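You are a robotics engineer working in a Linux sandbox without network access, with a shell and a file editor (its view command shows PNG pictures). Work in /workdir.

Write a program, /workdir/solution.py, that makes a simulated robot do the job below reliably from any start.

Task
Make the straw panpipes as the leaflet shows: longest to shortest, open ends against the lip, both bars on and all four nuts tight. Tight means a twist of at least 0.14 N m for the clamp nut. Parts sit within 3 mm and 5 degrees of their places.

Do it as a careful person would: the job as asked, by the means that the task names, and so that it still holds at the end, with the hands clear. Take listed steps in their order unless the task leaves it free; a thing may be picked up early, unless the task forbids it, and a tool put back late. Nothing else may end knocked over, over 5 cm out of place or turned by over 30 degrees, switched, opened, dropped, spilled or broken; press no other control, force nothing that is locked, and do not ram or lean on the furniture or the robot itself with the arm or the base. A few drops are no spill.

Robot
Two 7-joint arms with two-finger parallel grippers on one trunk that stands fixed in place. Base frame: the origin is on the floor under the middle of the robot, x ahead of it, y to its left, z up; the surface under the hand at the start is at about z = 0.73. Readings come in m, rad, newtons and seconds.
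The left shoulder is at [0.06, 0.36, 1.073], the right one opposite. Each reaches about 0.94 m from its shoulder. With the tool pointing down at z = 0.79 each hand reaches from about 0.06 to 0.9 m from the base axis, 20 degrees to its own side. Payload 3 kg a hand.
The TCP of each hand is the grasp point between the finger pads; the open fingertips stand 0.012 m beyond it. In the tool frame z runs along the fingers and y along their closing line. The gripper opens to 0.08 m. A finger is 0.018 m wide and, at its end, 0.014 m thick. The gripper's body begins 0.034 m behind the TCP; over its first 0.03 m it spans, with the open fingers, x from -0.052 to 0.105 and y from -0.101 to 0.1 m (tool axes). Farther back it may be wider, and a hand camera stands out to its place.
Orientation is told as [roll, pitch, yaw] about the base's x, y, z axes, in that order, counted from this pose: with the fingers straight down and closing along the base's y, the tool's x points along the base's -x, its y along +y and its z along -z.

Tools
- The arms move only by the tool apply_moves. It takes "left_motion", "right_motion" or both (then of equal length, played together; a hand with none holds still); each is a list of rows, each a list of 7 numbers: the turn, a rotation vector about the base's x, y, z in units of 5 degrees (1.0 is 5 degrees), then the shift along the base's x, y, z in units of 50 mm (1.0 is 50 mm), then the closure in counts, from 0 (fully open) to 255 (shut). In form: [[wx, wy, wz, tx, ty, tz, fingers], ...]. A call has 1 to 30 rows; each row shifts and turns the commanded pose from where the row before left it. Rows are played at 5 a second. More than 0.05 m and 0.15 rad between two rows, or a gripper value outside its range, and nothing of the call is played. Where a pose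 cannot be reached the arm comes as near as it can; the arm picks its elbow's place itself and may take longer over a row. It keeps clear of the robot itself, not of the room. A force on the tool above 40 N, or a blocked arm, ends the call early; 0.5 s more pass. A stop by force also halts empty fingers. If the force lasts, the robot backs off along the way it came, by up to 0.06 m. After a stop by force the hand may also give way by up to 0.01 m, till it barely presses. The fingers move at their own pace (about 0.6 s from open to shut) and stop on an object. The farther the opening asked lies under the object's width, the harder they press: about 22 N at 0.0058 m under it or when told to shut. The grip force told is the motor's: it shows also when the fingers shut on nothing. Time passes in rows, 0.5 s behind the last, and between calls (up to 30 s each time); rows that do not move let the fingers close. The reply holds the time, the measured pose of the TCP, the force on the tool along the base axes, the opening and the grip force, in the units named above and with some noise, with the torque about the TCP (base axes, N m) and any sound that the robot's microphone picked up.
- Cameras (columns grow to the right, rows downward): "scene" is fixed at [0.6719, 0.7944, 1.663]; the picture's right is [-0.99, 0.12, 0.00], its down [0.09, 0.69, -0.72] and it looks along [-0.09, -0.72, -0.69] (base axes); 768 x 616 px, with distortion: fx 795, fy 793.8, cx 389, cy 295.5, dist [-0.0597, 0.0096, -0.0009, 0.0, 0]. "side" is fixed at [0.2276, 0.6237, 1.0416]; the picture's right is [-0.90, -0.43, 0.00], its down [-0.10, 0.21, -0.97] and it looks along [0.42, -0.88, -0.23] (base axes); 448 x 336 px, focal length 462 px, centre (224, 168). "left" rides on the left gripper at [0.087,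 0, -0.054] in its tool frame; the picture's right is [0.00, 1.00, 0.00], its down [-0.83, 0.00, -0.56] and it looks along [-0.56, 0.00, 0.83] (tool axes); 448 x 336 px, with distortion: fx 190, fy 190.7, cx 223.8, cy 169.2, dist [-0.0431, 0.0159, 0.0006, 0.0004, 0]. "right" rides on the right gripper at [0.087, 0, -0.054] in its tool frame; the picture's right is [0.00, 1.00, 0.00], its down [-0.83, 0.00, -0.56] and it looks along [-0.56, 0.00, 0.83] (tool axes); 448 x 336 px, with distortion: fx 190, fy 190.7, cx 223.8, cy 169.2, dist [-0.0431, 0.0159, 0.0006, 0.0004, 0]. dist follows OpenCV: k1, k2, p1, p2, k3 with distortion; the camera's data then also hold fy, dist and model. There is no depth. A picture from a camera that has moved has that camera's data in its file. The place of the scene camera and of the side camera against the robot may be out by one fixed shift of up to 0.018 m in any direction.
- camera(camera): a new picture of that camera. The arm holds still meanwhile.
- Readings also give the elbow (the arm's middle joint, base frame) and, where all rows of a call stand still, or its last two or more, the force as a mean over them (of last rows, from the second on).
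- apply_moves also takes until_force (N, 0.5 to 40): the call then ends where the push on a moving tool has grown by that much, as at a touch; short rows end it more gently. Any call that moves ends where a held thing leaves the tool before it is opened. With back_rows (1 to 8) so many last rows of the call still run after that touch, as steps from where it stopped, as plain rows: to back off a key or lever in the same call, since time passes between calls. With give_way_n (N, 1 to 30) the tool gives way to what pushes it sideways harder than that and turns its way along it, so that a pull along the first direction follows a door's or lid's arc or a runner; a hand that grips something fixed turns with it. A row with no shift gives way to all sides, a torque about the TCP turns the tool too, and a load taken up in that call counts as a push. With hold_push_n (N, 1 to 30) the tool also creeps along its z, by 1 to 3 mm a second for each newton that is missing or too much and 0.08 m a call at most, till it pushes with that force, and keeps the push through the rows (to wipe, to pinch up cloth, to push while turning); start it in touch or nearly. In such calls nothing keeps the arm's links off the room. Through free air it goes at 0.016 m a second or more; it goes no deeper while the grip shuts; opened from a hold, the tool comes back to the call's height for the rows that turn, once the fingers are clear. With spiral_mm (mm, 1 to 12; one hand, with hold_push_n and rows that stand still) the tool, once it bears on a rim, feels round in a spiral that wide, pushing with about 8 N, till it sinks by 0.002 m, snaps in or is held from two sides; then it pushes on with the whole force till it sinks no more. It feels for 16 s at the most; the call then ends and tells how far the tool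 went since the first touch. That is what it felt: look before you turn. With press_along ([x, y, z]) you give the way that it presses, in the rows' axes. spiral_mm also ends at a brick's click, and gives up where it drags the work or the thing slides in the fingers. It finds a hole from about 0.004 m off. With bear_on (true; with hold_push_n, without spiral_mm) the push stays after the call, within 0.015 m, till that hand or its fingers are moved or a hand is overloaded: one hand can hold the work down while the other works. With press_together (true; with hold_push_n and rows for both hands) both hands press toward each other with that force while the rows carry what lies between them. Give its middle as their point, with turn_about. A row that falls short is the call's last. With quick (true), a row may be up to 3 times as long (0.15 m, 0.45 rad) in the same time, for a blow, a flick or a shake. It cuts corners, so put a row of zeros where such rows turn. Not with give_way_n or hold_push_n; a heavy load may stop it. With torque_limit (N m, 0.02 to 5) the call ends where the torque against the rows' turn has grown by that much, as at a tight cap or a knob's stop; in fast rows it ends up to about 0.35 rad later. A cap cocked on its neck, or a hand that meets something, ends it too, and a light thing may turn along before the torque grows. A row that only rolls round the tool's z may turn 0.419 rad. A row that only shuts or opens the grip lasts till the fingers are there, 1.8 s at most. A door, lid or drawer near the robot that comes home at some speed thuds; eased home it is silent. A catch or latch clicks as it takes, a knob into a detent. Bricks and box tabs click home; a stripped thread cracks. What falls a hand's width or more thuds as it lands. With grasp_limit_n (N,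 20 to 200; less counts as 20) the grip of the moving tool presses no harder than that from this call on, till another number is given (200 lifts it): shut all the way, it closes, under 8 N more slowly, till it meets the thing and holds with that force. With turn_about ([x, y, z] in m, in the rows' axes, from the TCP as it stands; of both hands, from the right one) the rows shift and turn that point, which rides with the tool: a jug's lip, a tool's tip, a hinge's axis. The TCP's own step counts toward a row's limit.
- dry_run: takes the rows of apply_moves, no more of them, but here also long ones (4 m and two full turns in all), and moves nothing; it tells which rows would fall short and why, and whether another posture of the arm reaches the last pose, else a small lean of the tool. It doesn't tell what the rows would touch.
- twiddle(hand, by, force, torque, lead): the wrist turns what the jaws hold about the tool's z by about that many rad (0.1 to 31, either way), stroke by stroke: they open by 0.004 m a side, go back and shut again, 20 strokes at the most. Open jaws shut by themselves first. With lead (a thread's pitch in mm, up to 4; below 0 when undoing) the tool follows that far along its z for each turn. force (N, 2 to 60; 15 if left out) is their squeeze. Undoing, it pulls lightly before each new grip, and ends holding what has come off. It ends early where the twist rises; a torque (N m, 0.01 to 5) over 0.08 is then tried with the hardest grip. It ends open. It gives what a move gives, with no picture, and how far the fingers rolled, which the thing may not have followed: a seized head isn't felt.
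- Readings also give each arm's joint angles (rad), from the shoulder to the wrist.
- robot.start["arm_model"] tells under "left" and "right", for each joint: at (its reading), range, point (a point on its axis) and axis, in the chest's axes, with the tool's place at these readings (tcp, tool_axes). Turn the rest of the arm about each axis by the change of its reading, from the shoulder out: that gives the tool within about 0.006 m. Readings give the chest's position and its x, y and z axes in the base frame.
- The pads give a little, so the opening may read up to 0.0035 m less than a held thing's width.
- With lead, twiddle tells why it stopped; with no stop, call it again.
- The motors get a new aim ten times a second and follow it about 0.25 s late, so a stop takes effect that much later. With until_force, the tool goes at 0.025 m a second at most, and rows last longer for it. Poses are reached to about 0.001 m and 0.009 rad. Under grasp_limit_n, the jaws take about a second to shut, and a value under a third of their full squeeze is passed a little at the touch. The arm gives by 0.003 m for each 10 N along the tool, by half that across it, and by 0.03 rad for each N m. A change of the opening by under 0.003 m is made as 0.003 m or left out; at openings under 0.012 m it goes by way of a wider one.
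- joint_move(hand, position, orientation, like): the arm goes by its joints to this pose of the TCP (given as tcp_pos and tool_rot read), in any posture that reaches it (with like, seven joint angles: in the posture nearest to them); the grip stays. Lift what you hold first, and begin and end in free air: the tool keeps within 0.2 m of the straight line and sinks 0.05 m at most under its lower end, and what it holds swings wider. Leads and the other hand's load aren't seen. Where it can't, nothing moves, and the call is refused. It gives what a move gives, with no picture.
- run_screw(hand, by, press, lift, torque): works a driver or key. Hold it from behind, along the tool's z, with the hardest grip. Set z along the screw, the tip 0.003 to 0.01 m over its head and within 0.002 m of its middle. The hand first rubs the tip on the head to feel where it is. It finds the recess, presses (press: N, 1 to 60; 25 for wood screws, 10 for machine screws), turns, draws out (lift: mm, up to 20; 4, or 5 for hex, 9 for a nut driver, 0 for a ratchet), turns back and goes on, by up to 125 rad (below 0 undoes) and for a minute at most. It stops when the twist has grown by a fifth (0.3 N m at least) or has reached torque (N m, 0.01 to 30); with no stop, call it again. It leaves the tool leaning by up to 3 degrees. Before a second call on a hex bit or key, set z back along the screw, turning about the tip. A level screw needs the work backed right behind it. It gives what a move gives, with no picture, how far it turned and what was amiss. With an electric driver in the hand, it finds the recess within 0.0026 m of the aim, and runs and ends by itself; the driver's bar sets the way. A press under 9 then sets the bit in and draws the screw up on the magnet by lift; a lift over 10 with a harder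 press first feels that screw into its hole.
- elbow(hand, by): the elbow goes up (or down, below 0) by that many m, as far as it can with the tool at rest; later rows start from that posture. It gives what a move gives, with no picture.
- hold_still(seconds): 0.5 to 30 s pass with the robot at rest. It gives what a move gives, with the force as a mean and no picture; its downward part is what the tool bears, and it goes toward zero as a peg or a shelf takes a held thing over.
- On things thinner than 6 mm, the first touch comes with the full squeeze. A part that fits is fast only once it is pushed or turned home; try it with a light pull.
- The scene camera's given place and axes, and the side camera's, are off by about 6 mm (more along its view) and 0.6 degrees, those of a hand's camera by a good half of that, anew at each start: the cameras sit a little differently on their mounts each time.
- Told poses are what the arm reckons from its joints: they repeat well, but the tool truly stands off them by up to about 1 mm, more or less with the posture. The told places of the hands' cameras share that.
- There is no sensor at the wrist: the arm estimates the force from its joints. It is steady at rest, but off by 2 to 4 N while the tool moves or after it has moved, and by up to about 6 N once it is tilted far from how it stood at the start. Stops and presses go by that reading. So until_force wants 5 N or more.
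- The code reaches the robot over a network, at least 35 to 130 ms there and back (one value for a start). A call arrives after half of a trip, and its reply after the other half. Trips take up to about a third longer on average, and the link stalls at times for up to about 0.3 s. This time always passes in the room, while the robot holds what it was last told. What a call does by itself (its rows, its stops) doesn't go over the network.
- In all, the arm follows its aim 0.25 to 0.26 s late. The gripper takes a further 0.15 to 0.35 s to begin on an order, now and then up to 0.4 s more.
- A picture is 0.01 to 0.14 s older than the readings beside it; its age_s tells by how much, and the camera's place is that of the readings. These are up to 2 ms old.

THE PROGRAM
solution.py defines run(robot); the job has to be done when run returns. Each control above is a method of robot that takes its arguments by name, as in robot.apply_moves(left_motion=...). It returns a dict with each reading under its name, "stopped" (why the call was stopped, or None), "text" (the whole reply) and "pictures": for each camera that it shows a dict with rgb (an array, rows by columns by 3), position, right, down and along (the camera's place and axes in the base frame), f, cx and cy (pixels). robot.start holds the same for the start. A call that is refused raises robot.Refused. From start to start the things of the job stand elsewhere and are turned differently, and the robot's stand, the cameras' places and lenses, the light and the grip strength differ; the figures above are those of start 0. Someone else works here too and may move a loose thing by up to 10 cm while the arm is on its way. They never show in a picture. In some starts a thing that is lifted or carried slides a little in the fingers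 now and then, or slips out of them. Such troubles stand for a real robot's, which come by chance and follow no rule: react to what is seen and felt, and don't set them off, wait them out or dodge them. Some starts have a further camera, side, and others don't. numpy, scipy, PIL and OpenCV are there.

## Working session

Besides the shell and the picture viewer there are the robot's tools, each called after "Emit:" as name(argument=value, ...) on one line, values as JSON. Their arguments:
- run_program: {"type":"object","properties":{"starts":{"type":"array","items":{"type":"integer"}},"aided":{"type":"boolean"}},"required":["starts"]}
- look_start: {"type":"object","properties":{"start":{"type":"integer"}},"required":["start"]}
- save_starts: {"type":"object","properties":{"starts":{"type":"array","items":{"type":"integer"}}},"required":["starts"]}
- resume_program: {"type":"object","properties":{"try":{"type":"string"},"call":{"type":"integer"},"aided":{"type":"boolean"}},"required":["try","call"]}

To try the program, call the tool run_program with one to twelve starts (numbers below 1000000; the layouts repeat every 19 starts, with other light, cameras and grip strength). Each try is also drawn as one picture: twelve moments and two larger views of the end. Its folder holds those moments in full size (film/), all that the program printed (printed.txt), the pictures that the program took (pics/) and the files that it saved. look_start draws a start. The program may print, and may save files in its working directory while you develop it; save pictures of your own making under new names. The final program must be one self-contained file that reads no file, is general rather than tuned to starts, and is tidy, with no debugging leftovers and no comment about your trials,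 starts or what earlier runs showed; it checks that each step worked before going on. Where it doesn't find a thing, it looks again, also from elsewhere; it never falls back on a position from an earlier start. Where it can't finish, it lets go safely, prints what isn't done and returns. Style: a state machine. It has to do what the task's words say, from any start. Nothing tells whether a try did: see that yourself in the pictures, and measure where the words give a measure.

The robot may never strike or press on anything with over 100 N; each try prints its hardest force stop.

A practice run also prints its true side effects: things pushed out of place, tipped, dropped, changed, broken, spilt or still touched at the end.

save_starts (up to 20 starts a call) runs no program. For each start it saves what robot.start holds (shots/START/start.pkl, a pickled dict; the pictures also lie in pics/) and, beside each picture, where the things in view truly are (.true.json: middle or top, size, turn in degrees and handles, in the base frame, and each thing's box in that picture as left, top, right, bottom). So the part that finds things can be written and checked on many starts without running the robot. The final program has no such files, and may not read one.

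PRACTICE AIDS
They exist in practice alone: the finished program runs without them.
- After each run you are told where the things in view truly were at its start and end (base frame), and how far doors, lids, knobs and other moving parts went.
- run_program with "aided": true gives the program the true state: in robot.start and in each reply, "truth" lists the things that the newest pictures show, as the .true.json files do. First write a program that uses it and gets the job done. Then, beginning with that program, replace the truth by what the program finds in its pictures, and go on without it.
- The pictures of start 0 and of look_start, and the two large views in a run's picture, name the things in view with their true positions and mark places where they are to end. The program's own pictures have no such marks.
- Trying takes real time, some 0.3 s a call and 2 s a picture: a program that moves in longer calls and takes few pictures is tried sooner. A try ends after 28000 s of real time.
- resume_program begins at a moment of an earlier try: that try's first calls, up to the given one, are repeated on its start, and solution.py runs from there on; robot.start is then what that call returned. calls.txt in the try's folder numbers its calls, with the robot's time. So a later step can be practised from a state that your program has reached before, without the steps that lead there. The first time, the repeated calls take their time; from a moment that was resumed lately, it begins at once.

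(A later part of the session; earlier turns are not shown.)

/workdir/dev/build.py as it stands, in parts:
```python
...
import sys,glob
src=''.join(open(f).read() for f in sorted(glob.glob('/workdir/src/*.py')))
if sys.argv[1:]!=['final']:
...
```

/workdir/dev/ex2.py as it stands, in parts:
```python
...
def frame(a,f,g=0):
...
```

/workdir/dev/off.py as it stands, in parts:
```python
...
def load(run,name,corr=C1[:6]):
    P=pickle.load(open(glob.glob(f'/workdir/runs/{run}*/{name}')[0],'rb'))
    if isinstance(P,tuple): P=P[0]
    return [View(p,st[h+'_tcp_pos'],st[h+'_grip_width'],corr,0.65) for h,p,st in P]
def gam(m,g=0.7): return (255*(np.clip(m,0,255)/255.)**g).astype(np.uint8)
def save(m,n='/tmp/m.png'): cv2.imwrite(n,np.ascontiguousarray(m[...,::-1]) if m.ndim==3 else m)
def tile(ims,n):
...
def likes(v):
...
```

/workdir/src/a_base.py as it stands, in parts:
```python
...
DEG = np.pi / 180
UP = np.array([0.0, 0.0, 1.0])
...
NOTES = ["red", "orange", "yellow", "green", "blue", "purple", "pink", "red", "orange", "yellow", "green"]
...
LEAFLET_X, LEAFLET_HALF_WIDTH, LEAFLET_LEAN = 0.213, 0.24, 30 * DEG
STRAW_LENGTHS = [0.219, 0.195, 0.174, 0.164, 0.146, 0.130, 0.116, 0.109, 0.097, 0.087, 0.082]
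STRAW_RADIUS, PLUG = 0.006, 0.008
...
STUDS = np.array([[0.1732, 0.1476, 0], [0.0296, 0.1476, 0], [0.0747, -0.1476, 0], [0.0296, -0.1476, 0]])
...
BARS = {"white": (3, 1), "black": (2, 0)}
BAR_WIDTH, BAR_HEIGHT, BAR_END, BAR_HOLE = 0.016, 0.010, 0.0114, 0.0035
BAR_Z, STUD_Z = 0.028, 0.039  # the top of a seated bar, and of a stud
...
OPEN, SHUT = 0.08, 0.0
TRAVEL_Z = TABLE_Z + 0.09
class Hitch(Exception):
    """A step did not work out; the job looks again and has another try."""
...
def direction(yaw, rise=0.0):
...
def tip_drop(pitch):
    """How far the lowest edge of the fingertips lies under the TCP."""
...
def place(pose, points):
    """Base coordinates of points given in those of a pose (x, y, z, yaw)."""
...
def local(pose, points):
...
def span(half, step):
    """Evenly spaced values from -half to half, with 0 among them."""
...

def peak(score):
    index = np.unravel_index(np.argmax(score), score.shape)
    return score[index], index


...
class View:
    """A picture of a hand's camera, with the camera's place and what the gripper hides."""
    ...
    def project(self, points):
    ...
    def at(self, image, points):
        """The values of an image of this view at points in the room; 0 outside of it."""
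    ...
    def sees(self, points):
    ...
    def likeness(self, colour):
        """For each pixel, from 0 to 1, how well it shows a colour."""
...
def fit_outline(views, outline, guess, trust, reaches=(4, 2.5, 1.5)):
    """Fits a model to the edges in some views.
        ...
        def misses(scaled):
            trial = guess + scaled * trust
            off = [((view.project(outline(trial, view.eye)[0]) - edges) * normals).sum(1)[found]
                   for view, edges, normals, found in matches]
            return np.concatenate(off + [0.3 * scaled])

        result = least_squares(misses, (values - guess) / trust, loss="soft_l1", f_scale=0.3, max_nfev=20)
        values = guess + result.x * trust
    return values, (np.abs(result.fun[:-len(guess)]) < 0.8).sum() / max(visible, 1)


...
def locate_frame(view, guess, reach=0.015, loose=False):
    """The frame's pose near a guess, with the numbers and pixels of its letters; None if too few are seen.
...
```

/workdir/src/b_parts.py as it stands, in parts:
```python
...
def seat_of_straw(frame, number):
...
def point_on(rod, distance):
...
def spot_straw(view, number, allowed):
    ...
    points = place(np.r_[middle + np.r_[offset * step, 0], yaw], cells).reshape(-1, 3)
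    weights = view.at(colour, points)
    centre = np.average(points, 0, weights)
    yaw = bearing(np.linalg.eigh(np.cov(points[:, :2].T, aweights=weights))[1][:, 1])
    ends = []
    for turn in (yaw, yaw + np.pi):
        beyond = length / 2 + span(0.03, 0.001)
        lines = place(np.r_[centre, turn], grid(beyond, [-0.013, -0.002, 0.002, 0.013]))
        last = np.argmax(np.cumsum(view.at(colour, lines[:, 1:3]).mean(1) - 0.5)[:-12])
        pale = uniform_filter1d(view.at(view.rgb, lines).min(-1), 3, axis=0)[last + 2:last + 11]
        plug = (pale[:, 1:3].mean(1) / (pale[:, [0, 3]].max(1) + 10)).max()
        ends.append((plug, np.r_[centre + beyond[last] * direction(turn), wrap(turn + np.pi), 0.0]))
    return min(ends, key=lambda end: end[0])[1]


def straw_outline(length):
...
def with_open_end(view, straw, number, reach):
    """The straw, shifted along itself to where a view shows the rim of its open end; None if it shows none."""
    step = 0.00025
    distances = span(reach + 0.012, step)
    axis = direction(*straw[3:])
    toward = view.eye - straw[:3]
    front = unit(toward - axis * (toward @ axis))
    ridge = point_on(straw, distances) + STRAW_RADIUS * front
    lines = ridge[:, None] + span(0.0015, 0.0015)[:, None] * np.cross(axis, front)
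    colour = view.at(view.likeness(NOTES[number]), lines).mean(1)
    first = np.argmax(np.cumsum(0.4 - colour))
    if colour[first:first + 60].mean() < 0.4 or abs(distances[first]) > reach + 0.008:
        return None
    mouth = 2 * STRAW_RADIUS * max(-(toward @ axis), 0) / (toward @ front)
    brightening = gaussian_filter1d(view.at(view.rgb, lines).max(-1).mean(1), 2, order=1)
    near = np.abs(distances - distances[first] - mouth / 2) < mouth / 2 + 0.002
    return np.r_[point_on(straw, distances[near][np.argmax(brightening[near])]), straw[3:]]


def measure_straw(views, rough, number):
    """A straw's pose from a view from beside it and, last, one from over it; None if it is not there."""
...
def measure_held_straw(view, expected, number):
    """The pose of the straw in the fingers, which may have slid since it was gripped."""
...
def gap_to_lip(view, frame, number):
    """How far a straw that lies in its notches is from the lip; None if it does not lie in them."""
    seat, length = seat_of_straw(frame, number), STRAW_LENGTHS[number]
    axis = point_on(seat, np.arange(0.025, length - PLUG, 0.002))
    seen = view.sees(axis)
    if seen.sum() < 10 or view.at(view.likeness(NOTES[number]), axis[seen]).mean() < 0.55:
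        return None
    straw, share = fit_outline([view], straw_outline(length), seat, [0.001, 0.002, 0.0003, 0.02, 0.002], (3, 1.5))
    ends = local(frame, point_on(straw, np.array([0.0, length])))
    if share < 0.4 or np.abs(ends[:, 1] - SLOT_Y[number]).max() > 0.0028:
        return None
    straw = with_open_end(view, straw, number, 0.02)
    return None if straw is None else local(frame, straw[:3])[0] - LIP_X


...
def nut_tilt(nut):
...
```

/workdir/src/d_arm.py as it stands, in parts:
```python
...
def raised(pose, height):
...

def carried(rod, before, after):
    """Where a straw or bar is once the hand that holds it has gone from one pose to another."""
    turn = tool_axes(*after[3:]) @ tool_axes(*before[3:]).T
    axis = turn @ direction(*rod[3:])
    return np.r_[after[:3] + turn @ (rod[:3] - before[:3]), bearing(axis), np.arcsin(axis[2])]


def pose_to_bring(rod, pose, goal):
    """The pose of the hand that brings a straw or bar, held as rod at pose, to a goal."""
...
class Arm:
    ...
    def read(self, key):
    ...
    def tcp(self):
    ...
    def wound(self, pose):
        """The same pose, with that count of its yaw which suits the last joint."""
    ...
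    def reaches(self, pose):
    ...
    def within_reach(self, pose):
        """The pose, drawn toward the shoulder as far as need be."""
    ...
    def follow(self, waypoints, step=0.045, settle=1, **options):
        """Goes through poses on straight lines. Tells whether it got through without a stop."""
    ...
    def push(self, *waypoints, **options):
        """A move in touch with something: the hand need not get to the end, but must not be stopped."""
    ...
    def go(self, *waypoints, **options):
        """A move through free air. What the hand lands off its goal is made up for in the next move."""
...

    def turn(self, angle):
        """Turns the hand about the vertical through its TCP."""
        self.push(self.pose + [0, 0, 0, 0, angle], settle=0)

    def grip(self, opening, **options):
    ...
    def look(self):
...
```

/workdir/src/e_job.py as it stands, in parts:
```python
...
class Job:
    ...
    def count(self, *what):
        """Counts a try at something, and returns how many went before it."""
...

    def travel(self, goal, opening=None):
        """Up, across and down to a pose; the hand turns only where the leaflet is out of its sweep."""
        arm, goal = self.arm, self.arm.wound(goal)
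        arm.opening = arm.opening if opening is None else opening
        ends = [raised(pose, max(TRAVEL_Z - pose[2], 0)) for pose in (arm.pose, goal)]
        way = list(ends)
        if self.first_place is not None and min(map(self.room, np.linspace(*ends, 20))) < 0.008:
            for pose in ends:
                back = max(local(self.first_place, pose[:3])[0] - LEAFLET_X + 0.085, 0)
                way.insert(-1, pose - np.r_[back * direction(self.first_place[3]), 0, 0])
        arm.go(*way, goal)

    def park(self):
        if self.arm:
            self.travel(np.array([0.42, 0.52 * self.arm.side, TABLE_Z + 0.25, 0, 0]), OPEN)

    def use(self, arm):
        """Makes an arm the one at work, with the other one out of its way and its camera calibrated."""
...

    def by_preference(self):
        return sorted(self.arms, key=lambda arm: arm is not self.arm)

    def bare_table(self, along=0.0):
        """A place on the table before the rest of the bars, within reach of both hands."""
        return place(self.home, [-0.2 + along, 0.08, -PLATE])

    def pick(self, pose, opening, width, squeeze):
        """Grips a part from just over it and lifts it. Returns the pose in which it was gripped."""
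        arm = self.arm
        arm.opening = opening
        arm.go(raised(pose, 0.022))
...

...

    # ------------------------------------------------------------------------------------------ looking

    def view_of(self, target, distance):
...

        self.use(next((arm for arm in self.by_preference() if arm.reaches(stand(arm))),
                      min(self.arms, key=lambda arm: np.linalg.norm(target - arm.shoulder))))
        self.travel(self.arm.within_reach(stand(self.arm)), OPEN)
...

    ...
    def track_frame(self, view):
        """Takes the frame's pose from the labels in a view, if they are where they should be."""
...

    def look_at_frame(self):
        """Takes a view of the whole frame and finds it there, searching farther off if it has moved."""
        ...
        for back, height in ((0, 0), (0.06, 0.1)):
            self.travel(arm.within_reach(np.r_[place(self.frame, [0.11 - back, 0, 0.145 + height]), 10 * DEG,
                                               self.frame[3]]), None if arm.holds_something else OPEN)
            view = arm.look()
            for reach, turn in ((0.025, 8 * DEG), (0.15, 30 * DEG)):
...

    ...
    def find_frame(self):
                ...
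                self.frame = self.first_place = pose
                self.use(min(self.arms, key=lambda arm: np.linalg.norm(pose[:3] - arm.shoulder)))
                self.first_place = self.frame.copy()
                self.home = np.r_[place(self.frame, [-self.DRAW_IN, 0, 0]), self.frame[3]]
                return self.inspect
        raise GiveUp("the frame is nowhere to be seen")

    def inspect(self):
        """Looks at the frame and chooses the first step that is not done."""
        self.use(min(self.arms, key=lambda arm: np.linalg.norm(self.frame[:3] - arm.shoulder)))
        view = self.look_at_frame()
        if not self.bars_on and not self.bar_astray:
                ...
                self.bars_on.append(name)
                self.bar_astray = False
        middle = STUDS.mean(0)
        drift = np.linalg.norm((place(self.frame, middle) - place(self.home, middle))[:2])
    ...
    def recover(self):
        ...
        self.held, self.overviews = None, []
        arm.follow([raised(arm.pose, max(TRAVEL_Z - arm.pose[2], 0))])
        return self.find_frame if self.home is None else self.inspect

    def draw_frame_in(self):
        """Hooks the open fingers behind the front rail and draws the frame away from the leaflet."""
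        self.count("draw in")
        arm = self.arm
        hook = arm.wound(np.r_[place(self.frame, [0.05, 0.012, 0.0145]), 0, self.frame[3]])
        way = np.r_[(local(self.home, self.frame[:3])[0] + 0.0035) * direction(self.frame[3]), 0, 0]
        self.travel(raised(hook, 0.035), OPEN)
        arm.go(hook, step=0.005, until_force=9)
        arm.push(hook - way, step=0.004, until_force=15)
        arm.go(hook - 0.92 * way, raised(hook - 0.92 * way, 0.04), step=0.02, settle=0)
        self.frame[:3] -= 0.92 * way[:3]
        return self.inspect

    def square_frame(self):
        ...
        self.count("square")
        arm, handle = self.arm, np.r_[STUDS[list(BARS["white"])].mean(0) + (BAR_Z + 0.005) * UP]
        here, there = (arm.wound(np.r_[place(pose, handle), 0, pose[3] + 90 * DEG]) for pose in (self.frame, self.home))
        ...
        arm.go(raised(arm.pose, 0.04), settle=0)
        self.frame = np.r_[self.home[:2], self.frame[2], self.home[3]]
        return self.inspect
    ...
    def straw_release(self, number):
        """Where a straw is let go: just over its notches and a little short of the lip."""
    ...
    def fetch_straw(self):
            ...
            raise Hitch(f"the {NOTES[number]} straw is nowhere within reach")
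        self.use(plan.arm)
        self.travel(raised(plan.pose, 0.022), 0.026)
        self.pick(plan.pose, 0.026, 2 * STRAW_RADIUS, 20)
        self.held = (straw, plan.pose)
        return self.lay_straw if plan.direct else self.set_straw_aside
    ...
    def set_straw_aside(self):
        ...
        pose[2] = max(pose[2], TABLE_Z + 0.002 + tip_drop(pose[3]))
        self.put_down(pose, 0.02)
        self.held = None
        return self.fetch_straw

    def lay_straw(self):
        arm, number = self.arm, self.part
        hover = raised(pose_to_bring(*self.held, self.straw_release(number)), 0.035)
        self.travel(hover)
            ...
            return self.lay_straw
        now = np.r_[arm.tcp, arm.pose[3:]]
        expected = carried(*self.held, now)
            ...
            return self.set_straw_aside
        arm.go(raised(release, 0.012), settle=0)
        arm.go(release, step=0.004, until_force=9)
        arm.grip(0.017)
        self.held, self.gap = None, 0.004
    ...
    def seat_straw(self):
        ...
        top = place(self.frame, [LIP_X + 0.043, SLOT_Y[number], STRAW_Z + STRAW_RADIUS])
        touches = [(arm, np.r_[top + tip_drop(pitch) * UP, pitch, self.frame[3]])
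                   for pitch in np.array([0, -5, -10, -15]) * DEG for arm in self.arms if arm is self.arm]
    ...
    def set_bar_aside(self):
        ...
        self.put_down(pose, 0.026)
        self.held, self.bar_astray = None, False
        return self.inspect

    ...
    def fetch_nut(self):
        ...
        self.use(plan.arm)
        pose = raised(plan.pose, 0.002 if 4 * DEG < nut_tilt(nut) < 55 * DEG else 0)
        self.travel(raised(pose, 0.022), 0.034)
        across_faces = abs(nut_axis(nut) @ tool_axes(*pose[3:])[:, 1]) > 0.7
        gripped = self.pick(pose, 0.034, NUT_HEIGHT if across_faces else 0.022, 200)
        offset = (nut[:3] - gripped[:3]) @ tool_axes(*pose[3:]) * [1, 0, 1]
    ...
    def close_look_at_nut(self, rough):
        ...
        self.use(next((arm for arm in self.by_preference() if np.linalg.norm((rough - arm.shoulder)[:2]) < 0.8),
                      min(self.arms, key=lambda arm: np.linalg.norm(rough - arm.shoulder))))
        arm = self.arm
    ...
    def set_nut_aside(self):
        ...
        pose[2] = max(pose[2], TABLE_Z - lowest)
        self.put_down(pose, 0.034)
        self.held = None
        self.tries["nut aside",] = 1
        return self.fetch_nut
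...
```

```bash
cd /workdir; head -50 runs/018_start0/calls.txt | cut -c1-150; ls runs/018_start0/pics/*.png | wc -l; python3 -c "
import pickle
V=pickle.load(open('runs/018_start0/views.pkl','rb')); print(len(V),[v[0] for v in V]); print(V[0][2])"; ls runs/018_start0/pics/*.png | xargs -n1 basename | tr '\n' ' '; cat runs/018_start0/pics/044_right.json; df -h /workdir | tail -1
```

```text
1 2.4 s apply_moves
2 4.1 s apply_moves
3 4.1 s camera
4 6.2 s apply_moves
5 6.2 s camera
6 8.7 s apply_moves
7 8.7 s camera
8 12.4 s apply_moves
9 12.4 s camera
10 14.9 s apply_moves
11 14.9 s camera
12 17.4 s apply_moves
13 17.4 s camera
14 22.3 s apply_moves
15 22.3 s camera
16 24.0 s apply_moves
17 24.1 s camera
18 25.6 s apply_moves
19 28.0 s apply_moves
20 31.3 s apply_moves
21 32.7 s apply_moves
22 34.1 s apply_moves
23 34.1 s camera
24 36.5 s apply_moves
25 36.5 s camera
26 38.4 s apply_moves
27 38.5 s camera
28 40.0 s apply_moves
29 40.1 s camera
30 41.9 s apply_moves
31 42.9 s apply_moves
32 44.9 s apply_moves
33 46.0 s apply_moves
34 47.5 s apply_moves
35 50.4 s apply_moves
36 50.5 s camera
37 51.3 s apply_moves
38 52.9 s apply_moves
39 54.4 s apply_moves
40 55.1 s apply_moves
41 56.7 s apply_moves
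42 59.2 s apply_moves
43 60.2 s apply_moves
44 62.1 s apply_moves
45 62.2 s camera
46 64.4 s apply_moves
47 64.5 s camera
48 66.2 s apply_moves
49 66.3 s camera
50 70.2 s apply_moves
64
60 [3, 5, 7, 9, 11, 13, 15, 17, 23, 25, 27, 29, 36, 45, 47, 49, 51, 53, 55, 59, 61, 63, 65, 67, 71, 73, 75, 77, 79, 83, 85, 87, 89, 91, 98, 107, 109, 111, 118, 127, 129, 131, 138, 140, 142, 144, 146, 148, 150, 152, 154, 156, 158, 160, 162, 164, 166, 168, 170, 172]
{'position': array([ 0.5694, -0.2103,  1.0547]), 'right': array([-1.350e-01,  9.908e-01,  1.000e-04]), 'down': array([0.9612, 0.131 , 0.2427]), 'along': array([ 0.2406,  0.0328, -0.9701]), 'f': 190.0, 'cx': 223.8, 'cy': 169.2, 'fy': 190.7, 'dist': array([-0.0431,  0.0159,  0.0006,  0.0004,  0.    ]), 'model': 'radial', 'age_s': 0.098}
000_left.png 000_right.png 000_scene.png 000_side.png 003_right.png 006_right.png 008_right.png 011_right.png 013_right.png 016_right.png 018_right.png 021_right.png 028_right.png 031_right.png 033_right.png 035_right.png 044_right.png 055_right.png 058_right.png 060_right.png 063_right.png 065_right.png 067_right.png 072_right.png 075_right.png 077_right.png 080_right.png 082_right.png 087_right.png 089_right.png 092_right.png 094_right.png 096_right.png 101_right.png 103_right.png 106_right.png 108_right.png 110_right.png 119_right.png 129_right.png 131_right.png 133_right.png 141_right.png 152_right.png 154_right.png 156_right.png 164_right.png 166_right.png 168_right.png 170_right.png 173_right.png 175_right.png 177_right.png 179_right.png 181_right.png 183_right.png 186_right.png 188_right.png 190_right.png 192_right.png 194_right.png 196_right.png 199_right.png 201_right.png {"position": [0.5593, -0.0996, 0.8557], "right": [-0.0022, 1.0, 0.0009], "down": [0.826, 0.0014, 0.5638], "along": [0.5638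, 0.0019, -0.826], "f": 190.0, "cx": 223.8, "cy": 169.2, "fy": 190.7, "dist": [-0.0431, 0.0159, 0.0006, 0.0004, 0], "model": "radial", "age_s": 0.101}/dev/vda        252G  1.9G   80G   3% /
```

```bash
cd /workdir; cat >> dev/off.py <<'EOF'
def views(run):
    d=glob.glob(f'/workdir/runs/{run}*')[0]
    R=pickle.load(open(d+'/views.pkl','rb'))
    F=sorted((f for f in glob.glob(d+'/pics/*.png') if '/000_' not in f),key=lambda f:int(f.split('/')[-1].split('_')[0]))
    out={}
    for i,r in enumerate(R):
        out[r[0]]=(r,F[i] if len(F)==len(R) else None)
    class L:
        keys=list(out)
        def info(s,n): return out[n][0][1],out[n][0][8],out[n][0][9]
        def sel(s,state,part=None): return [n for n in out if out[n][0][8]==state and (part is None or out[n][0][9]==part)]
        def __getitem__(s,n):
            r,f=out[n]; p=dict(r[2])
            p['rgb']=cv2.imdecode(p.pop('png'),1) if 'png' in p else cv2.imread(f)[...,::-1]
            v=View(p,*r[3:7]); v.frame,v.state,v.part,v.truth,v.torque,v.force=r[7:13]; v.n=n; v.arm=r[1]; v.opening=r[4]
            return v
    return L()
def show(v,pts=None,f=2,col=(0,255,255),label=True):
    m=cv2.resize(gam(v.rgb),None,fx=f,fy=f,interpolation=cv2.INTER_CUBIC)
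    if pts is not None:
        for p in v.project(np.reshape(pts,(-1,3))): cv2.circle(m,(int(round((p[0]+.5)*f-.5)),int(round((p[1]+.5)*f-.5))),1,col,-1)
    if label and hasattr(v,'n'): cv2.putText(m,f'{v.n} {v.state} {v.part}',(5,m.shape[0]-6),0,0.5,(255,255,0),1)
    return m
EOF
cat > /tmp/a.py <<'EOF'
exec(open('/workdir/dev/off.py').read())
V=views('018'); v=V[45]
fr=locate_frame(v,v.frame)[0]; print(fr)
seat=seat_of_straw(fr,0); L=STRAW_LENGTHS[0]
axis = point_on(seat, np.arange(0.025, L - PLUG, 0.002)); seen=v.sees(axis); print(seen.sum(), v.at(v.likeness('red'),axis[seen]).mean())
straw, share = fit_outline([v], straw_outline(L), seat, [0.001, 0.002, 0.0003, 0.02, 0.002], (3, 1.5)); print(straw,share,local(fr, point_on(straw, np.array([0.0, L]))))
print(with_open_end(v,straw,0,0.02))
save(tile([show(v,straw_outline(L)(straw,v.eye)[0]),cv2.resize(likes(v),None,fx=2,fy=2)],2))
EOF
python3 /tmp/a.py
```

```text
[ 0.5876 -0.2201  0.736   0.0031]
75 1.0
[ 0.6026 -0.0895  0.7305  0.0067 -0.0022] 0.9024390243902439 [[ 0.0153  0.1305 -0.0055]
 [ 0.2343  0.1313 -0.006 ]]
[ 0.5783 -0.0897  0.7305  0.0067 -0.0022]
```

View /tmp/m.png

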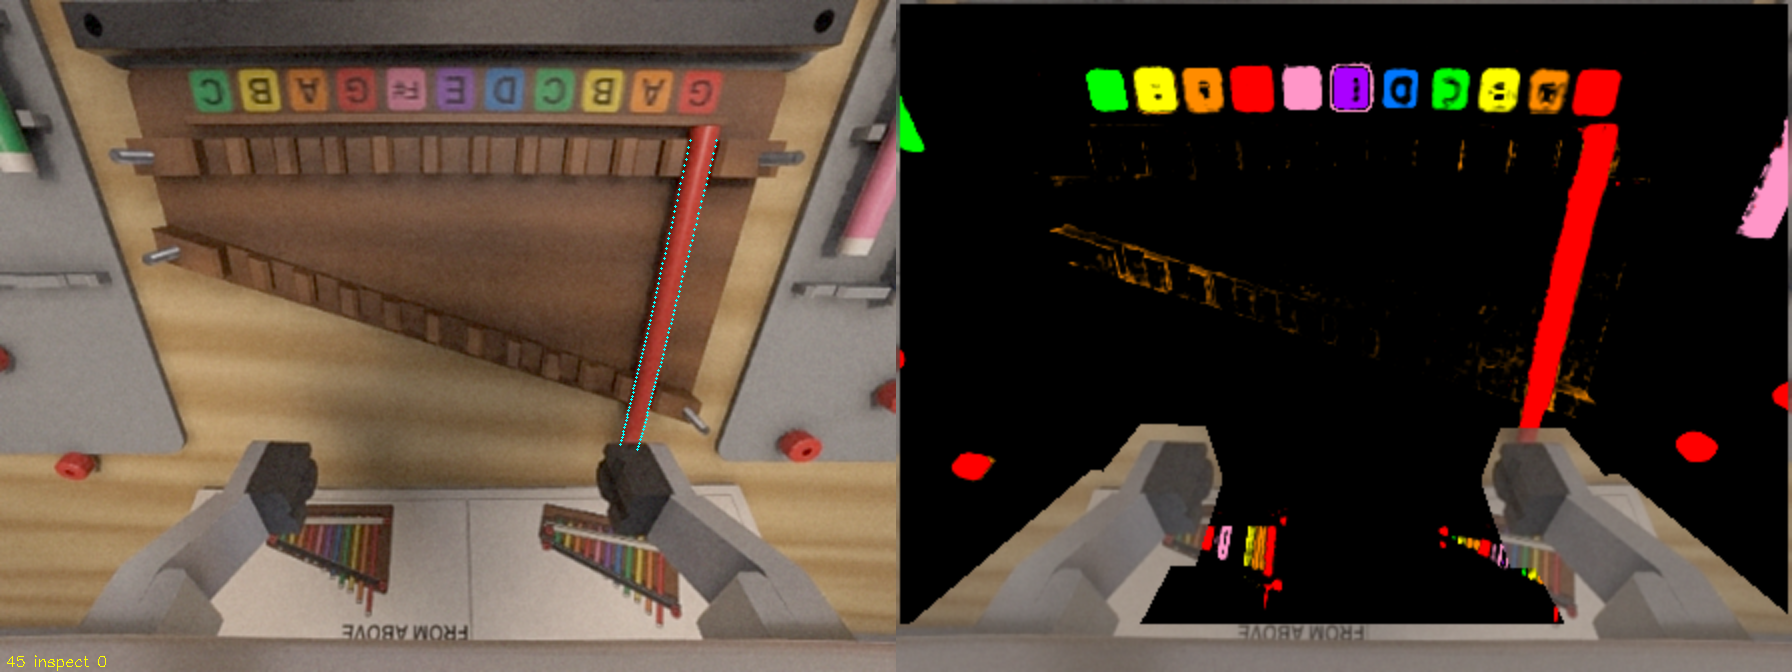

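```bash
cd /workdir; python3 - <<'EOF'
import re
def sub(f,a,b,n=1):
    s=open(f).read(); assert s.count(a)>=1,(f,a); assert n==0 or s.count(a)==n,(f,a,s.count(a)); open(f,'w').write(s.replace(a,b))
A,B,D,E=['src/'+x for x in ('a_base.py','b_parts.py','d_arm.py','e_job.py')]
sub(A,'''            return np.concatenate(off + [0.3 * scaled])

        result = least_squares(misses, (values - guess) / trust, loss="soft_l1", f_scale=0.3, max_nfev=20)
        values = guess + result.x * trust
    return values, (np.abs(result.fun[:-len(guess)]) < 0.8).sum() / max(visible, 1)
''','''            return np.r_[tempered(np.concatenate(off)), 0.6 * scaled]

        result = least_squares(misses, (values - guess) / trust, max_nfev=20)
        values = guess + result.x * trust
    return values, (np.abs(result.fun[:-len(guess)]) < tempered(0.8)).sum() / max(visible, 1)
''')
sub(A,'''def peak(score):''','''def tempered(pixels):
    """Misses in pixels, with the large ones made smaller so that a few stray points do not spoil a fit."""
    return pixels * np.sqrt(2 / (1 + np.sqrt(1 + (pixels / 0.3) ** 2)))


def run_length(profile, gap):
    """How far from its start a profile stays over 0.5, across dips of fewer than so many values."""
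    total = np.cumsum(np.r_[0, profile - 0.5])
    broken = np.maximum.accumulate(total) - total > gap / 2
    return np.argmax(total[:np.argmax(broken) if broken.any() else None])


def peak(score):''')
sub(B,'''        last = np.argmax(np.cumsum(view.at(colour, lines[:, 1:3]).mean(1) - 0.5)[:-12])
''','''        last = np.argmax(np.cumsum((view.at(colour, lines) * allowed(lines))[:, 1:3].mean(1) - 0.5)[:-12])
''')
sub(B,'''    lines = ridge[:, None] + span(0.0015, 0.0015)[:, None] * np.cross(axis, front)
    colour = view.at(view.likeness(NOTES[number]), lines).mean(1)
    first = np.argmax(np.cumsum(0.4 - colour))
    if colour[first:first + 60].mean() < 0.4 or abs(distances[first]) > reach + 0.008:
        return None
''','''    lines = ridge[:, None] + span(0.003, 0.0015)[:, None] * np.cross(axis, front)
    colour = np.minimum(2 * view.at(view.likeness(NOTES[number]), lines).mean(1), 1)
    first = len(distances) - run_length(np.where(view.sees(ridge), colour, 0.5)[::-1], 6)
    if not 16 < first < len(distances) - 24 or colour[first:first + 40].mean() < 0.5:
        return None
''')
sub(B,"view.at(view.rgb, lines).max(-1).mean(1), 2, order=1)","view.at(view.rgb, lines[:, 1:4]).max(-1).mean(1), 2, order=1)")
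sub(B,'''    straw, share = fit_outline([view], straw_outline(length), seat, [0.001, 0.002, 0.0003, 0.02, 0.002], (3, 1.5))''',
'''    straw, share = fit_outline([view], straw_outline(length), seat, [1e-4, 0.002, 1e-5, 0.02, 1e-4], (3, 1.5))''')
EOF
cat > /tmp/a.py <<'EOF'
exec(open('/workdir/dev/off.py').read())
V=views('018')
for n in V.sel('inspect'):
    v=V[n]; fr=locate_frame(v,v.frame)[0]; print(n,fr,gap_to_lip(v,fr,0))
for a,b,r in ((27,29,[.5424,-.4816,.746,.0134,0]),(53,55,[.5816,-.1002,.746,.0065,0]),(53,55,[.6,-.1002,.746,.0065,0]),(65,67,[.6,-.1002,.746,.0065,0])):
    print(measure_straw([V[a],V[b]],np.array(r),0))
for n,e in ((36,[.6058,-.1001,.7945,0,0]),(98,[.6318,-.0994,.7945,0,0]),(98,[.61,-.0994,.7945,0,0])): print(measure_held_straw(V[n],np.array(e),0))
print([t for t in V[29].truth if 'red' in t['name']])
EOF
python3 /tmp/a.py
```

```text
17 [ 0.6323 -0.2209  0.736   0.003 ] None
23 [ 0.5879 -0.2206  0.736   0.0023] None
45 [ 0.5876 -0.2201  0.736   0.0031] 0.0004987021992897672
59 [ 0.5875 -0.2198  0.736   0.0033] 0.0009985572846790986
71 [ 0.5877 -0.2198  0.736   0.0044] 0.0007479734805487647
83 [ 0.5874 -0.2192  0.736   0.0034] 0.0007483689294555621
107 [ 0.5878 -0.2198  0.736   0.0038] 0.0014994669792489524
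127 [ 0.5877 -0.22    0.736   0.0042] 0.0014991846010017022
[ 0.5416 -0.4807  0.7493  0.0159 -0.0013]
[ 0.6035 -0.1     0.7476  0.0044 -0.0056]
[ 0.6037 -0.1     0.7473  0.0044 -0.0031]
[ 0.6025 -0.1001  0.7489  0.0064 -0.0062]
[ 0.6058 -0.1001  0.7956  0.0003  0.0044]
[ 0.6318 -0.0995  0.7973 -0.      0.0031]
[ 0.632  -0.0994  0.7971 -0.0029  0.0108]
[]
```

```bash
cd /workdir; cat > dev/sub.py <<'EOF'
def sub(f,a,b,n=1):
    s=open(f).read(); assert s.count(a)>=1,(f,a); assert n==0 or s.count(a)==n,(f,a,s.count(a)); open(f,'w').write(s.replace(a,b))
def between(f,a,b,new):
    "replace from the start of a up to (not including) b"
    s=open(f).read(); assert s.count(a)==1,(a,s.count(a)); i=s.index(a); j=s.index(b,i+len(a)) if b else len(s); open(f,'w').write(s[:i]+new+s[j:])
A,B,D,E=['/workdir/src/'+x for x in ('a_base.py','b_parts.py','d_arm.py','e_job.py')]
EOF
python3 - <<'EOF'
exec(open('/workdir/dev/sub.py').read())
sub(D,'''    def turn(self, angle):''','''    def feel(self, goal):
        """A slow move among things, which ends at a touch. Tells whether it got to the goal."""
        arrived = self.follow([goal], step=0.005, until_force=9)
        if arrived:
            self.pose[:3] += 0.7 * np.clip(self.tcp - self.pose[:3], -0.002, 0.002)
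        return arrived

    def creep(self, goal):
        if not self.feel(goal):
            raise Hitch(f"something is in the way of the {self.name} hand")

    def rise(self):
        """Goes straight up, out of the way of all that lies on the table."""
        if self.pose[2] < TRAVEL_Z - 0.005:
            self.push(raised(self.pose, TRAVEL_Z - self.pose[2]), step=0.015, settle=0)

    def turn(self, angle):''')
sub(D,'''def carried(''','''def above(pose):
    return raised(pose, max(TRAVEL_Z - pose[2], 0))


def carried(''')
between(E,'    def travel(self','    def park(self','''    def travel(self, goal, opening=None):
        """Up, across and down to a pose; the hand turns only where the leaflet is out of its sweep."""
        arm, goal = self.arm, self.arm.wound(goal)
        arm.rise()
        arm.opening = arm.opening if opening is None else opening
        way = [arm.pose, above(goal)]
        if self.first_place is not None and min(map(self.room, np.linspace(*way, 20))) < 0.008:
            for pose in list(way):
                back = max(local(self.first_place, pose[:3])[0] - LEAFLET_X + 0.085, 0)
                way.insert(-1, pose - np.r_[back * direction(self.first_place[3]), 0, 0])
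        arm.go(*way[1:])
        if goal[2] < TRAVEL_Z:
            arm.creep(goal)

''')
between(E,'    def pick(self','    # ------------------------------------------------------------------------------------------ looking','''    def pick(self, plan, opening, width, squeeze):
        """Grips a part and lifts it. Returns the pose in which it was gripped."""
        self.use(plan.arm)
        arm, pose = plan.arm, plan.pose
        self.travel(raised(pose, 0.015), opening)
        if not arm.feel(pose) and arm.tcp[2] > pose[2] + 0.004:
            raise Hitch("something is in the way of the fingers")
        gripped = np.r_[arm.tcp, pose[3:]]
        arm.grip(SHUT, grasp_limit_n=squeeze)
        found = arm.read("grip_width")
        if not width - 0.0035 < found < width + 0.0015:
            arm.grip(opening)
            raise Hitch(f"the fingers closed to {1000 * found:.0f} mm")
        arm.rise()
        return gripped

    def put_down(self, pose, opening):
        """Lowers what the hand holds till it is at a pose or touches, and lets go of it."""
        self.travel(above(pose))
        self.arm.feel(self.arm.wound(pose))
        self.arm.grip(opening)
        self.held, self.overviews = None, []

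''')
sub(E,'''    def by_preference(self):
        return sorted(self.arms, key=lambda arm: arm is not self.arm)
''','''    def by_preference(self):
        return sorted(self.arms, key=lambda arm: arm is not self.arm)

    def nearest_arm(self, point):
        return min(self.arms, key=lambda arm: np.linalg.norm(point[:3] - arm.shoulder))

    def use_for(self, pose):
        """Goes on with the arm at work if it reaches a pose, else with the nearest one."""
        self.use(self.arm if self.arm.reaches(pose) else self.nearest_arm(pose))
''')
sub(E,'''                      min(self.arms, key=lambda arm: np.linalg.norm(target - arm.shoulder))))''','''                      self.nearest_arm(target)))''')
sub(E,'''self.use(min(self.arms, key=lambda arm: np.linalg.norm(pose[:3] - arm.shoulder)))''','self.use(self.nearest_arm(pose))')
sub(E,'''        self.use(min(self.arms, key=lambda arm: np.linalg.norm(self.frame[:3] - arm.shoulder)))
''','''        self.use_for(self.over_frame())
''')
sub(E,'''                      min(self.arms, key=lambda arm: np.linalg.norm(rough - arm.shoulder))))''','''                      self.nearest_arm(rough)))''')
sub(E,'''    def look_at_frame(self):''','''    def over_frame(self, back=0.0, height=0.0):
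        return np.r_[place(self.frame, [0.11 - back, 0, 0.145 + height]), 10 * DEG, self.frame[3]]

    def look_at_frame(self):''')
sub(E,'''            self.travel(arm.within_reach(np.r_[place(self.frame, [0.11 - back, 0, 0.145 + height]), 10 * DEG,
                                               self.frame[3]]), None if arm.holds_something else OPEN)
''','''            self.travel(arm.within_reach(self.over_frame(back, height)), None if arm.holds_something else OPEN)
''')
sub(E,'''        arm.follow([raised(arm.pose, max(TRAVEL_Z - arm.pose[2], 0))])
''','''        arm.rise()
''')
between(E,'        self.count("draw in")','        self.frame[:3] -= 0.92','''        self.count("draw in")
        hook = np.r_[place(self.frame, [0.05, 0.012, 0.0145]), 0, self.frame[3]]
        way = np.r_[(local(self.home, self.frame[:3])[0] + 0.0035) * direction(self.frame[3]), 0, 0]
        self.use_for(hook)
        self.travel(hook, OPEN)
        hook = self.arm.wound(hook)
        self.arm.push(hook - way, step=0.004, until_force=15)
        self.arm.push(hook - 0.92 * way, settle=0)
''')
between(E,'        arm, handle = self.arm','        self.frame = np.r_[self.home[:2]','''        handle = STUDS[list(BARS["white"])].mean(0) + (BAR_Z + 0.005) * UP
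        here, there = (np.r_[place(pose, handle), 0, pose[3] + 90 * DEG] for pose in (self.frame, self.home))
        there[2] = here[2]
        self.use(self.nearest_arm(here))
        self.travel(here, 0.026)
        self.arm.grip(SHUT, grasp_limit_n=200)
        self.arm.push(*np.linspace(self.arm.wound(here), self.arm.wound(there), 9)[1:], step=0.005, until_force=15)
        self.arm.grip(0.026)
''')
sub(E,'''        self.use(plan.arm)
        self.travel(raised(plan.pose, 0.022), 0.026)
        self.pick(plan.pose, 0.026, 2 * STRAW_RADIUS, 20)
''','''        self.pick(plan, 0.026, 2 * STRAW_RADIUS, 20)
''')
sub(E,'''        self.put_down(pose, 0.02)
        self.held = None
''','''        self.put_down(pose, 0.02)
''')
between(E,'        hover = raised(pose_to_bring(*self.held, self.straw_release(number)), 0.035)','        now = np.r_[arm.tcp','''        view = self.hover(lambda: self.straw_release(number))
''')
sub(E,'''    def look_at_frame(self):''','''    def hover(self, seat):
        """Brings the held straw or bar over seat(), with the frame's pose taken afresh. Returns the view there."""
        for again in (False, True):
            if again:
                self.look_at_frame()
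            self.travel(above(pose_to_bring(*self.held, seat())))
            view = self.arm.look()
            if self.track_frame(view):
                break
        return view

    def look_at_frame(self):''')
sub(E,'''        arm.go(raised(release, 0.012), settle=0)
        arm.go(release, step=0.004, until_force=9)
''','''        arm.go(above(release), settle=0)
        arm.creep(release)
''')
between(E,'        touches = [(arm,','        return self.inspect\n\n    # ----','''        touches = [np.r_[top + tip_drop(pitch) * UP, pitch, self.frame[3]] for pitch in np.array([0, -5, -10, -15]) * DEG]
        self.use_for(touches[-1])
        arm = self.arm
        touch = arm.wound(next((pose for pose in touches if arm.reaches(pose)), touches[-1]))
        way = np.r_[(np.clip(self.gap, -0.01, 0.02) + np.copysign(0.002, self.gap)) * direction(self.frame[3]), 0, 0]
        if np.linalg.norm(arm.tcp - touch[:3]) > 0.02:
            self.travel(raised(touch, 0.006), SHUT)
        else:
            arm.creep(raised(touch, 0.006))
            arm.grip(SHUT)
        pressed = raised(touch, -0.0023 - deeper)
        arm.push(pressed, pressed, pressed - way, step=0.002)
''')
# bars
sub(E,'''        self.use(plan.arm)
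        self.travel(raised(plan.pose, 0.022), 0.029)
        self.pick(plan.pose, 0.029, BAR_WIDTH, 200)
''','''        self.pick(plan, 0.029, BAR_WIDTH, 200)
''')
sub(E,'''        self.held, self.bar_astray = None, False
''','''        self.bar_astray = False
''')
# nuts
sub(E,'''        self.use(plan.arm)
        pose = raised(plan.pose, 0.002 if 4 * DEG < nut_tilt(nut) < 55 * DEG else 0)
        self.travel(raised(pose, 0.022), 0.034)
''','''        pose = raised(plan.pose, 0.002 if 4 * DEG < nut_tilt(nut) < 55 * DEG else 0)
''')
sub(E,"gripped = self.pick(pose, 0.034,","gripped = self.pick(plan._replace(pose=pose), 0.034,")
sub(E,'''        self.put_down(pose, 0.034)
        self.held = None
''','''        self.put_down(pose, 0.034)
''')
EOF
sed -i 's/^ *STOP_AT.*//' /dev/null; python3 dev/build.py stop=fetch_bar log=calibrate,measure_straw,measure_held_straw
```

```text
1666 linessed: couldn't edit /dev/null: not a regular file
```

Emit:
run_program(starts=[0], aided=true)

```text
start 0: the program ran to its end; ended at 508 s after 348 calls; force stops 0; side effects: none; picture: runs/019_start0/film.png
truly, at the start (base frame, m): panpipe frame middle [0.724, -0.22, 0.752], turned -90.0 degrees; long straw pipe middle [0.652, -0.478, 0.75], turned -89.0 degrees; long straw pipe middle [0.643, 0.121, 0.75], turned -90.0 degrees; long straw pipe middle [0.631, -0.605, 0.75], turned -89.0 degrees; long straw pipe middle [0.628, 0.205, 0.75], turned -90.0 degrees; long straw pipe middle [0.619, 0.037, 0.75], turned -90.0 degrees; long straw pipe middle [0.608, -0.521, 0.749], turned -89.0 degrees; long straw pipe middle [0.604, -0.005, 0.75], turned -90.0 degrees; short straw pipe middle [0.6, 0.163, 0.75], turned -90.0 degrees; short straw pipe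 middle [0.592, -0.563, 0.75], turned -89.0 degrees; short straw pipe middle [0.589, 0.079, 0.75], turned -90.0 degrees; short straw pipe middle [0.583, -0.437, 0.75], turned -89.0 degrees; clamp bar middle [0.541, -0.22, 0.748], turned -88.0 degrees; clamp bar middle [0.585, -0.219, 0.748], turned -88.0 degrees; clamp nut middle [0.798, 0.025, 0.743], turned -90.0 degrees; clamp nut middle [0.824, -0.501, 0.738], turned -47.0 degrees
truly, at the end (base frame, m): panpipe frame middle [0.679, -0.219, 0.752], turned -90.0 degrees; long straw pipe middle [0.713, -0.099, 0.748], turned -90.0 degrees; long straw pipe middle [0.701, -0.123, 0.748], turned -90.0 degrees; long straw pipe middle [0.691, -0.148, 0.748], turned -90.0 degrees; long straw pipe middle [0.685, -0.172, 0.748], turned -90.0 degrees; long straw pipe middle [0.677, -0.195, 0.748], turned -90.0 degrees; long straw pipe middle [0.668, -0.219, 0.748], turned -90.0 degrees; long straw pipe middle [0.661, -0.243, 0.748], turned -90.0 degrees; short straw pipe middle [0.658, -0.267, 0.748], turned -90.0 degrees; short straw pipe middle [0.653, -0.291, 0.748], turned 90.0 degrees; short straw pipe middle [0.647, -0.315, 0.748], turned -90.0 degrees; short straw pipe middle [0.644, -0.339, 0.748], turned -90.0 degrees; clamp bar middle [0.522, -0.22, 0.748], turned -90.0 degrees; clamp bar middle [0.566, -0.219, 0.748], turned -89.0 degrees; clamp nut middle [0.798, 0.025, 0.743], turned -90.0 degrees; clamp nut middle [0.824, -0.501, 0.738], turned -47.0 degrees
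 758.0, 13.3, -129.4]
[161 t=227] lay_straw 5 right 
     163 measure_held_straw [607.1, -220.2, 812.5, 4.4, 4.1]
[166 t=235] seat_straw 5 right 
[169 t=239] inspect 5 right 
[172 t=242] seat_straw 5 right 
[175 t=248] inspect 5 right 
[178 t=251] fetch_straw 6 right [588.6, -220.2, 736.0, 3.7]
     182 measure_straw [544.9, -5.9, 751.9, 1.2, -5.3]
[187 t=263] lay_straw 6 right 
     189 measure_held_straw [607.8, -245.2, 811.3, 4.5, 1.8]
[192 t=270] seat_straw 6 right 
[195 t=275] inspect 6 right 
[198 t=277] seat_straw 6 right 
[201 t=285] inspect 6 right 
[204 t=287] fetch_straw 7 right [588.3, -220.3, 736.0, 4.1]
     209 measure_straw [545.6, 162.7, 749.3, 1.0, 4.2]
[214 t=301] lay_straw 7 right 
     216 measure_held_straw [607.5, -269.1, 812.7, 5.8, 2.2]
[219 t=310] seat_straw 7 right 
[222 t=314] inspect 7 right 
[225 t=317] seat_straw 7 right 
[228 t=324] inspect 7 right 
[231 t=326] fetch_straw 8 right [588.5, -220.1, 736.0, 3.4]
     238 measure_straw [543.1, -564.2, 749.2, 14.1, -0.4]
[243 t=349] lay_straw 8 right 
     245 measure_held_straw None
lay_straw: the straw is not in the fingers as it was
[245 t=352] recover 8 right 
[249 t=361] inspect 8 right 
[251 t=364] fetch_straw 8 right [588.1, -220.3, 736.0, 4.8]
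     264 measure_straw [375.7, -177.1, 733.9, 1231.0, 2.4]
[269 t=391] lay_straw 8 right 
     271 measure_held_straw None
lay_straw: the straw is not in the fingers as it was
[271 t=394] recover 8 right 
[275 t=403] inspect 8 right 
[277 t=406] fetch_straw 8 right [588.6, -220.5, 736.0, 4.3]
     290 measure_straw [359.1, -172.1, 735.5, 1229.7, -2.9]
[295 t=433] lay_straw 8 right 
     297 measure_held_straw [606.0, -292.2, 812.5, 4.0, -19.2]
[300 t=441] seat_straw 8 right 
[303 t=446] inspect 8 right 
[306 t=449] fetch_straw 9 right [588.1, -220.2, 736.0, 4.2]
     311 measure_straw [545.6, 78.5, 750.2, 0.3, -0.4]
[316 t=464] lay_straw 9 right 
     318 measure_held_straw [607.3, -316.6, 811.8, 4.9, -6.9]
[321 t=471] seat_straw 9 right 
[324 t=476] inspect 9 right 
[327 t=479] fetch_straw 10 right [588.4, -220.3, 736.0, 3.1]
     332 measure_straw [541.5, -438.6, 748.2, 14.1, 6.6]
[337 t=493] lay_straw 10 right 
     339 measure_held_straw [607.4, -340.7, 812.0, 2.5, -8.4]
[342 t=500] seat_straw 10 right 
[345 t=505] inspect 10 right 
[348 t=508] fetch_bar white right [588.7, -220.4, 736.0, 3.7]
Not done: the white bar, the black bar, the rear left nut, the front left nut, the rear right nut, the front right nut.
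calls 348 t 507.5
```

```bash
cd /workdir; grep -c seat_straw runs/019*/printed.txt; cat > /tmp/a.py <<'EOF'
exec(open('/workdir/dev/off.py').read())
V=views('019')
for n in V.sel('inspect'):
    v=V[n]; fr=locate_frame(v,v.frame)[0]; print(n,v.part,' '.join('%5s'%('-' if g is None else '%.1f'%(g*1000)) for g in (gap_to_lip(v,fr,k) for k in range(11))))
save(tile([show(V[n],f=1) for n in (238,245,264,271,290,297,305+1,348)]+[likes(V[n]) for n in (238,245,264,271)],4))
EOF
python3 /tmp/a.py
```

```text
16
27 None     -     -     -     -     -     -     -     -     -     -     -
34 0     -     -     -     -     -     -     -     -     -     -     -
56 0   0.8     -     -     -     -     -     -     -     -     -     -
80 1   0.8   0.8     -     -     -     -     -     -     -     -     -
100 2   0.8   0.8   9.7     -     -     -     -     -     -     -     -
106 2   1.0   0.8   1.0     -     -     -     -     -     -     -     -
126 3   0.7   0.5   1.0   3.3     -     -     -     -     -     -     -
132 3   1.0   0.5   1.0  -0.5     -     -     -     -     -     -     -
152 4   0.8   0.5   1.0  -0.3   0.5     -     -     -     -     -     -
172 5   1.0   0.8   1.2  -0.0   0.8   2.3     -     -     -     -     -
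178 5   0.8   1.0   1.0  -0.3   0.5   0.3     -     -     -     -     -
198 6   0.8   0.8   1.0  -0.3   0.8   0.3   2.0     -     -     -     -
204 6   1.0   0.8   1.0  -0.3   0.5  -0.2  -0.5     -     -     -     -
225 7   1.0   0.8   1.2  -0.0   0.8   0.5  -0.5   1.8     -     -     -
231 7   0.8   0.8   1.0  -0.3   0.8   0.3  -0.2   0.0     -     -     -
251 8   1.0   0.8   1.2  -0.0   0.5   0.5  -0.5   0.0     -     -     -
277 8   1.0   0.5   1.0  -0.3   0.5   0.3  -0.5   0.0     -     -     -
306 8   1.0   0.8   1.0  -0.0   0.5   0.3  -0.5  -0.2   0.7     -     -
327 9   1.0   0.5   1.2  -0.0   0.5   0.0  -0.2  -0.2   0.5  -0.5     -
348 10   0.8   0.5   0.7  -0.3   0.5   0.0  -0.2   0.0   0.5  -0.5  -0.2
```

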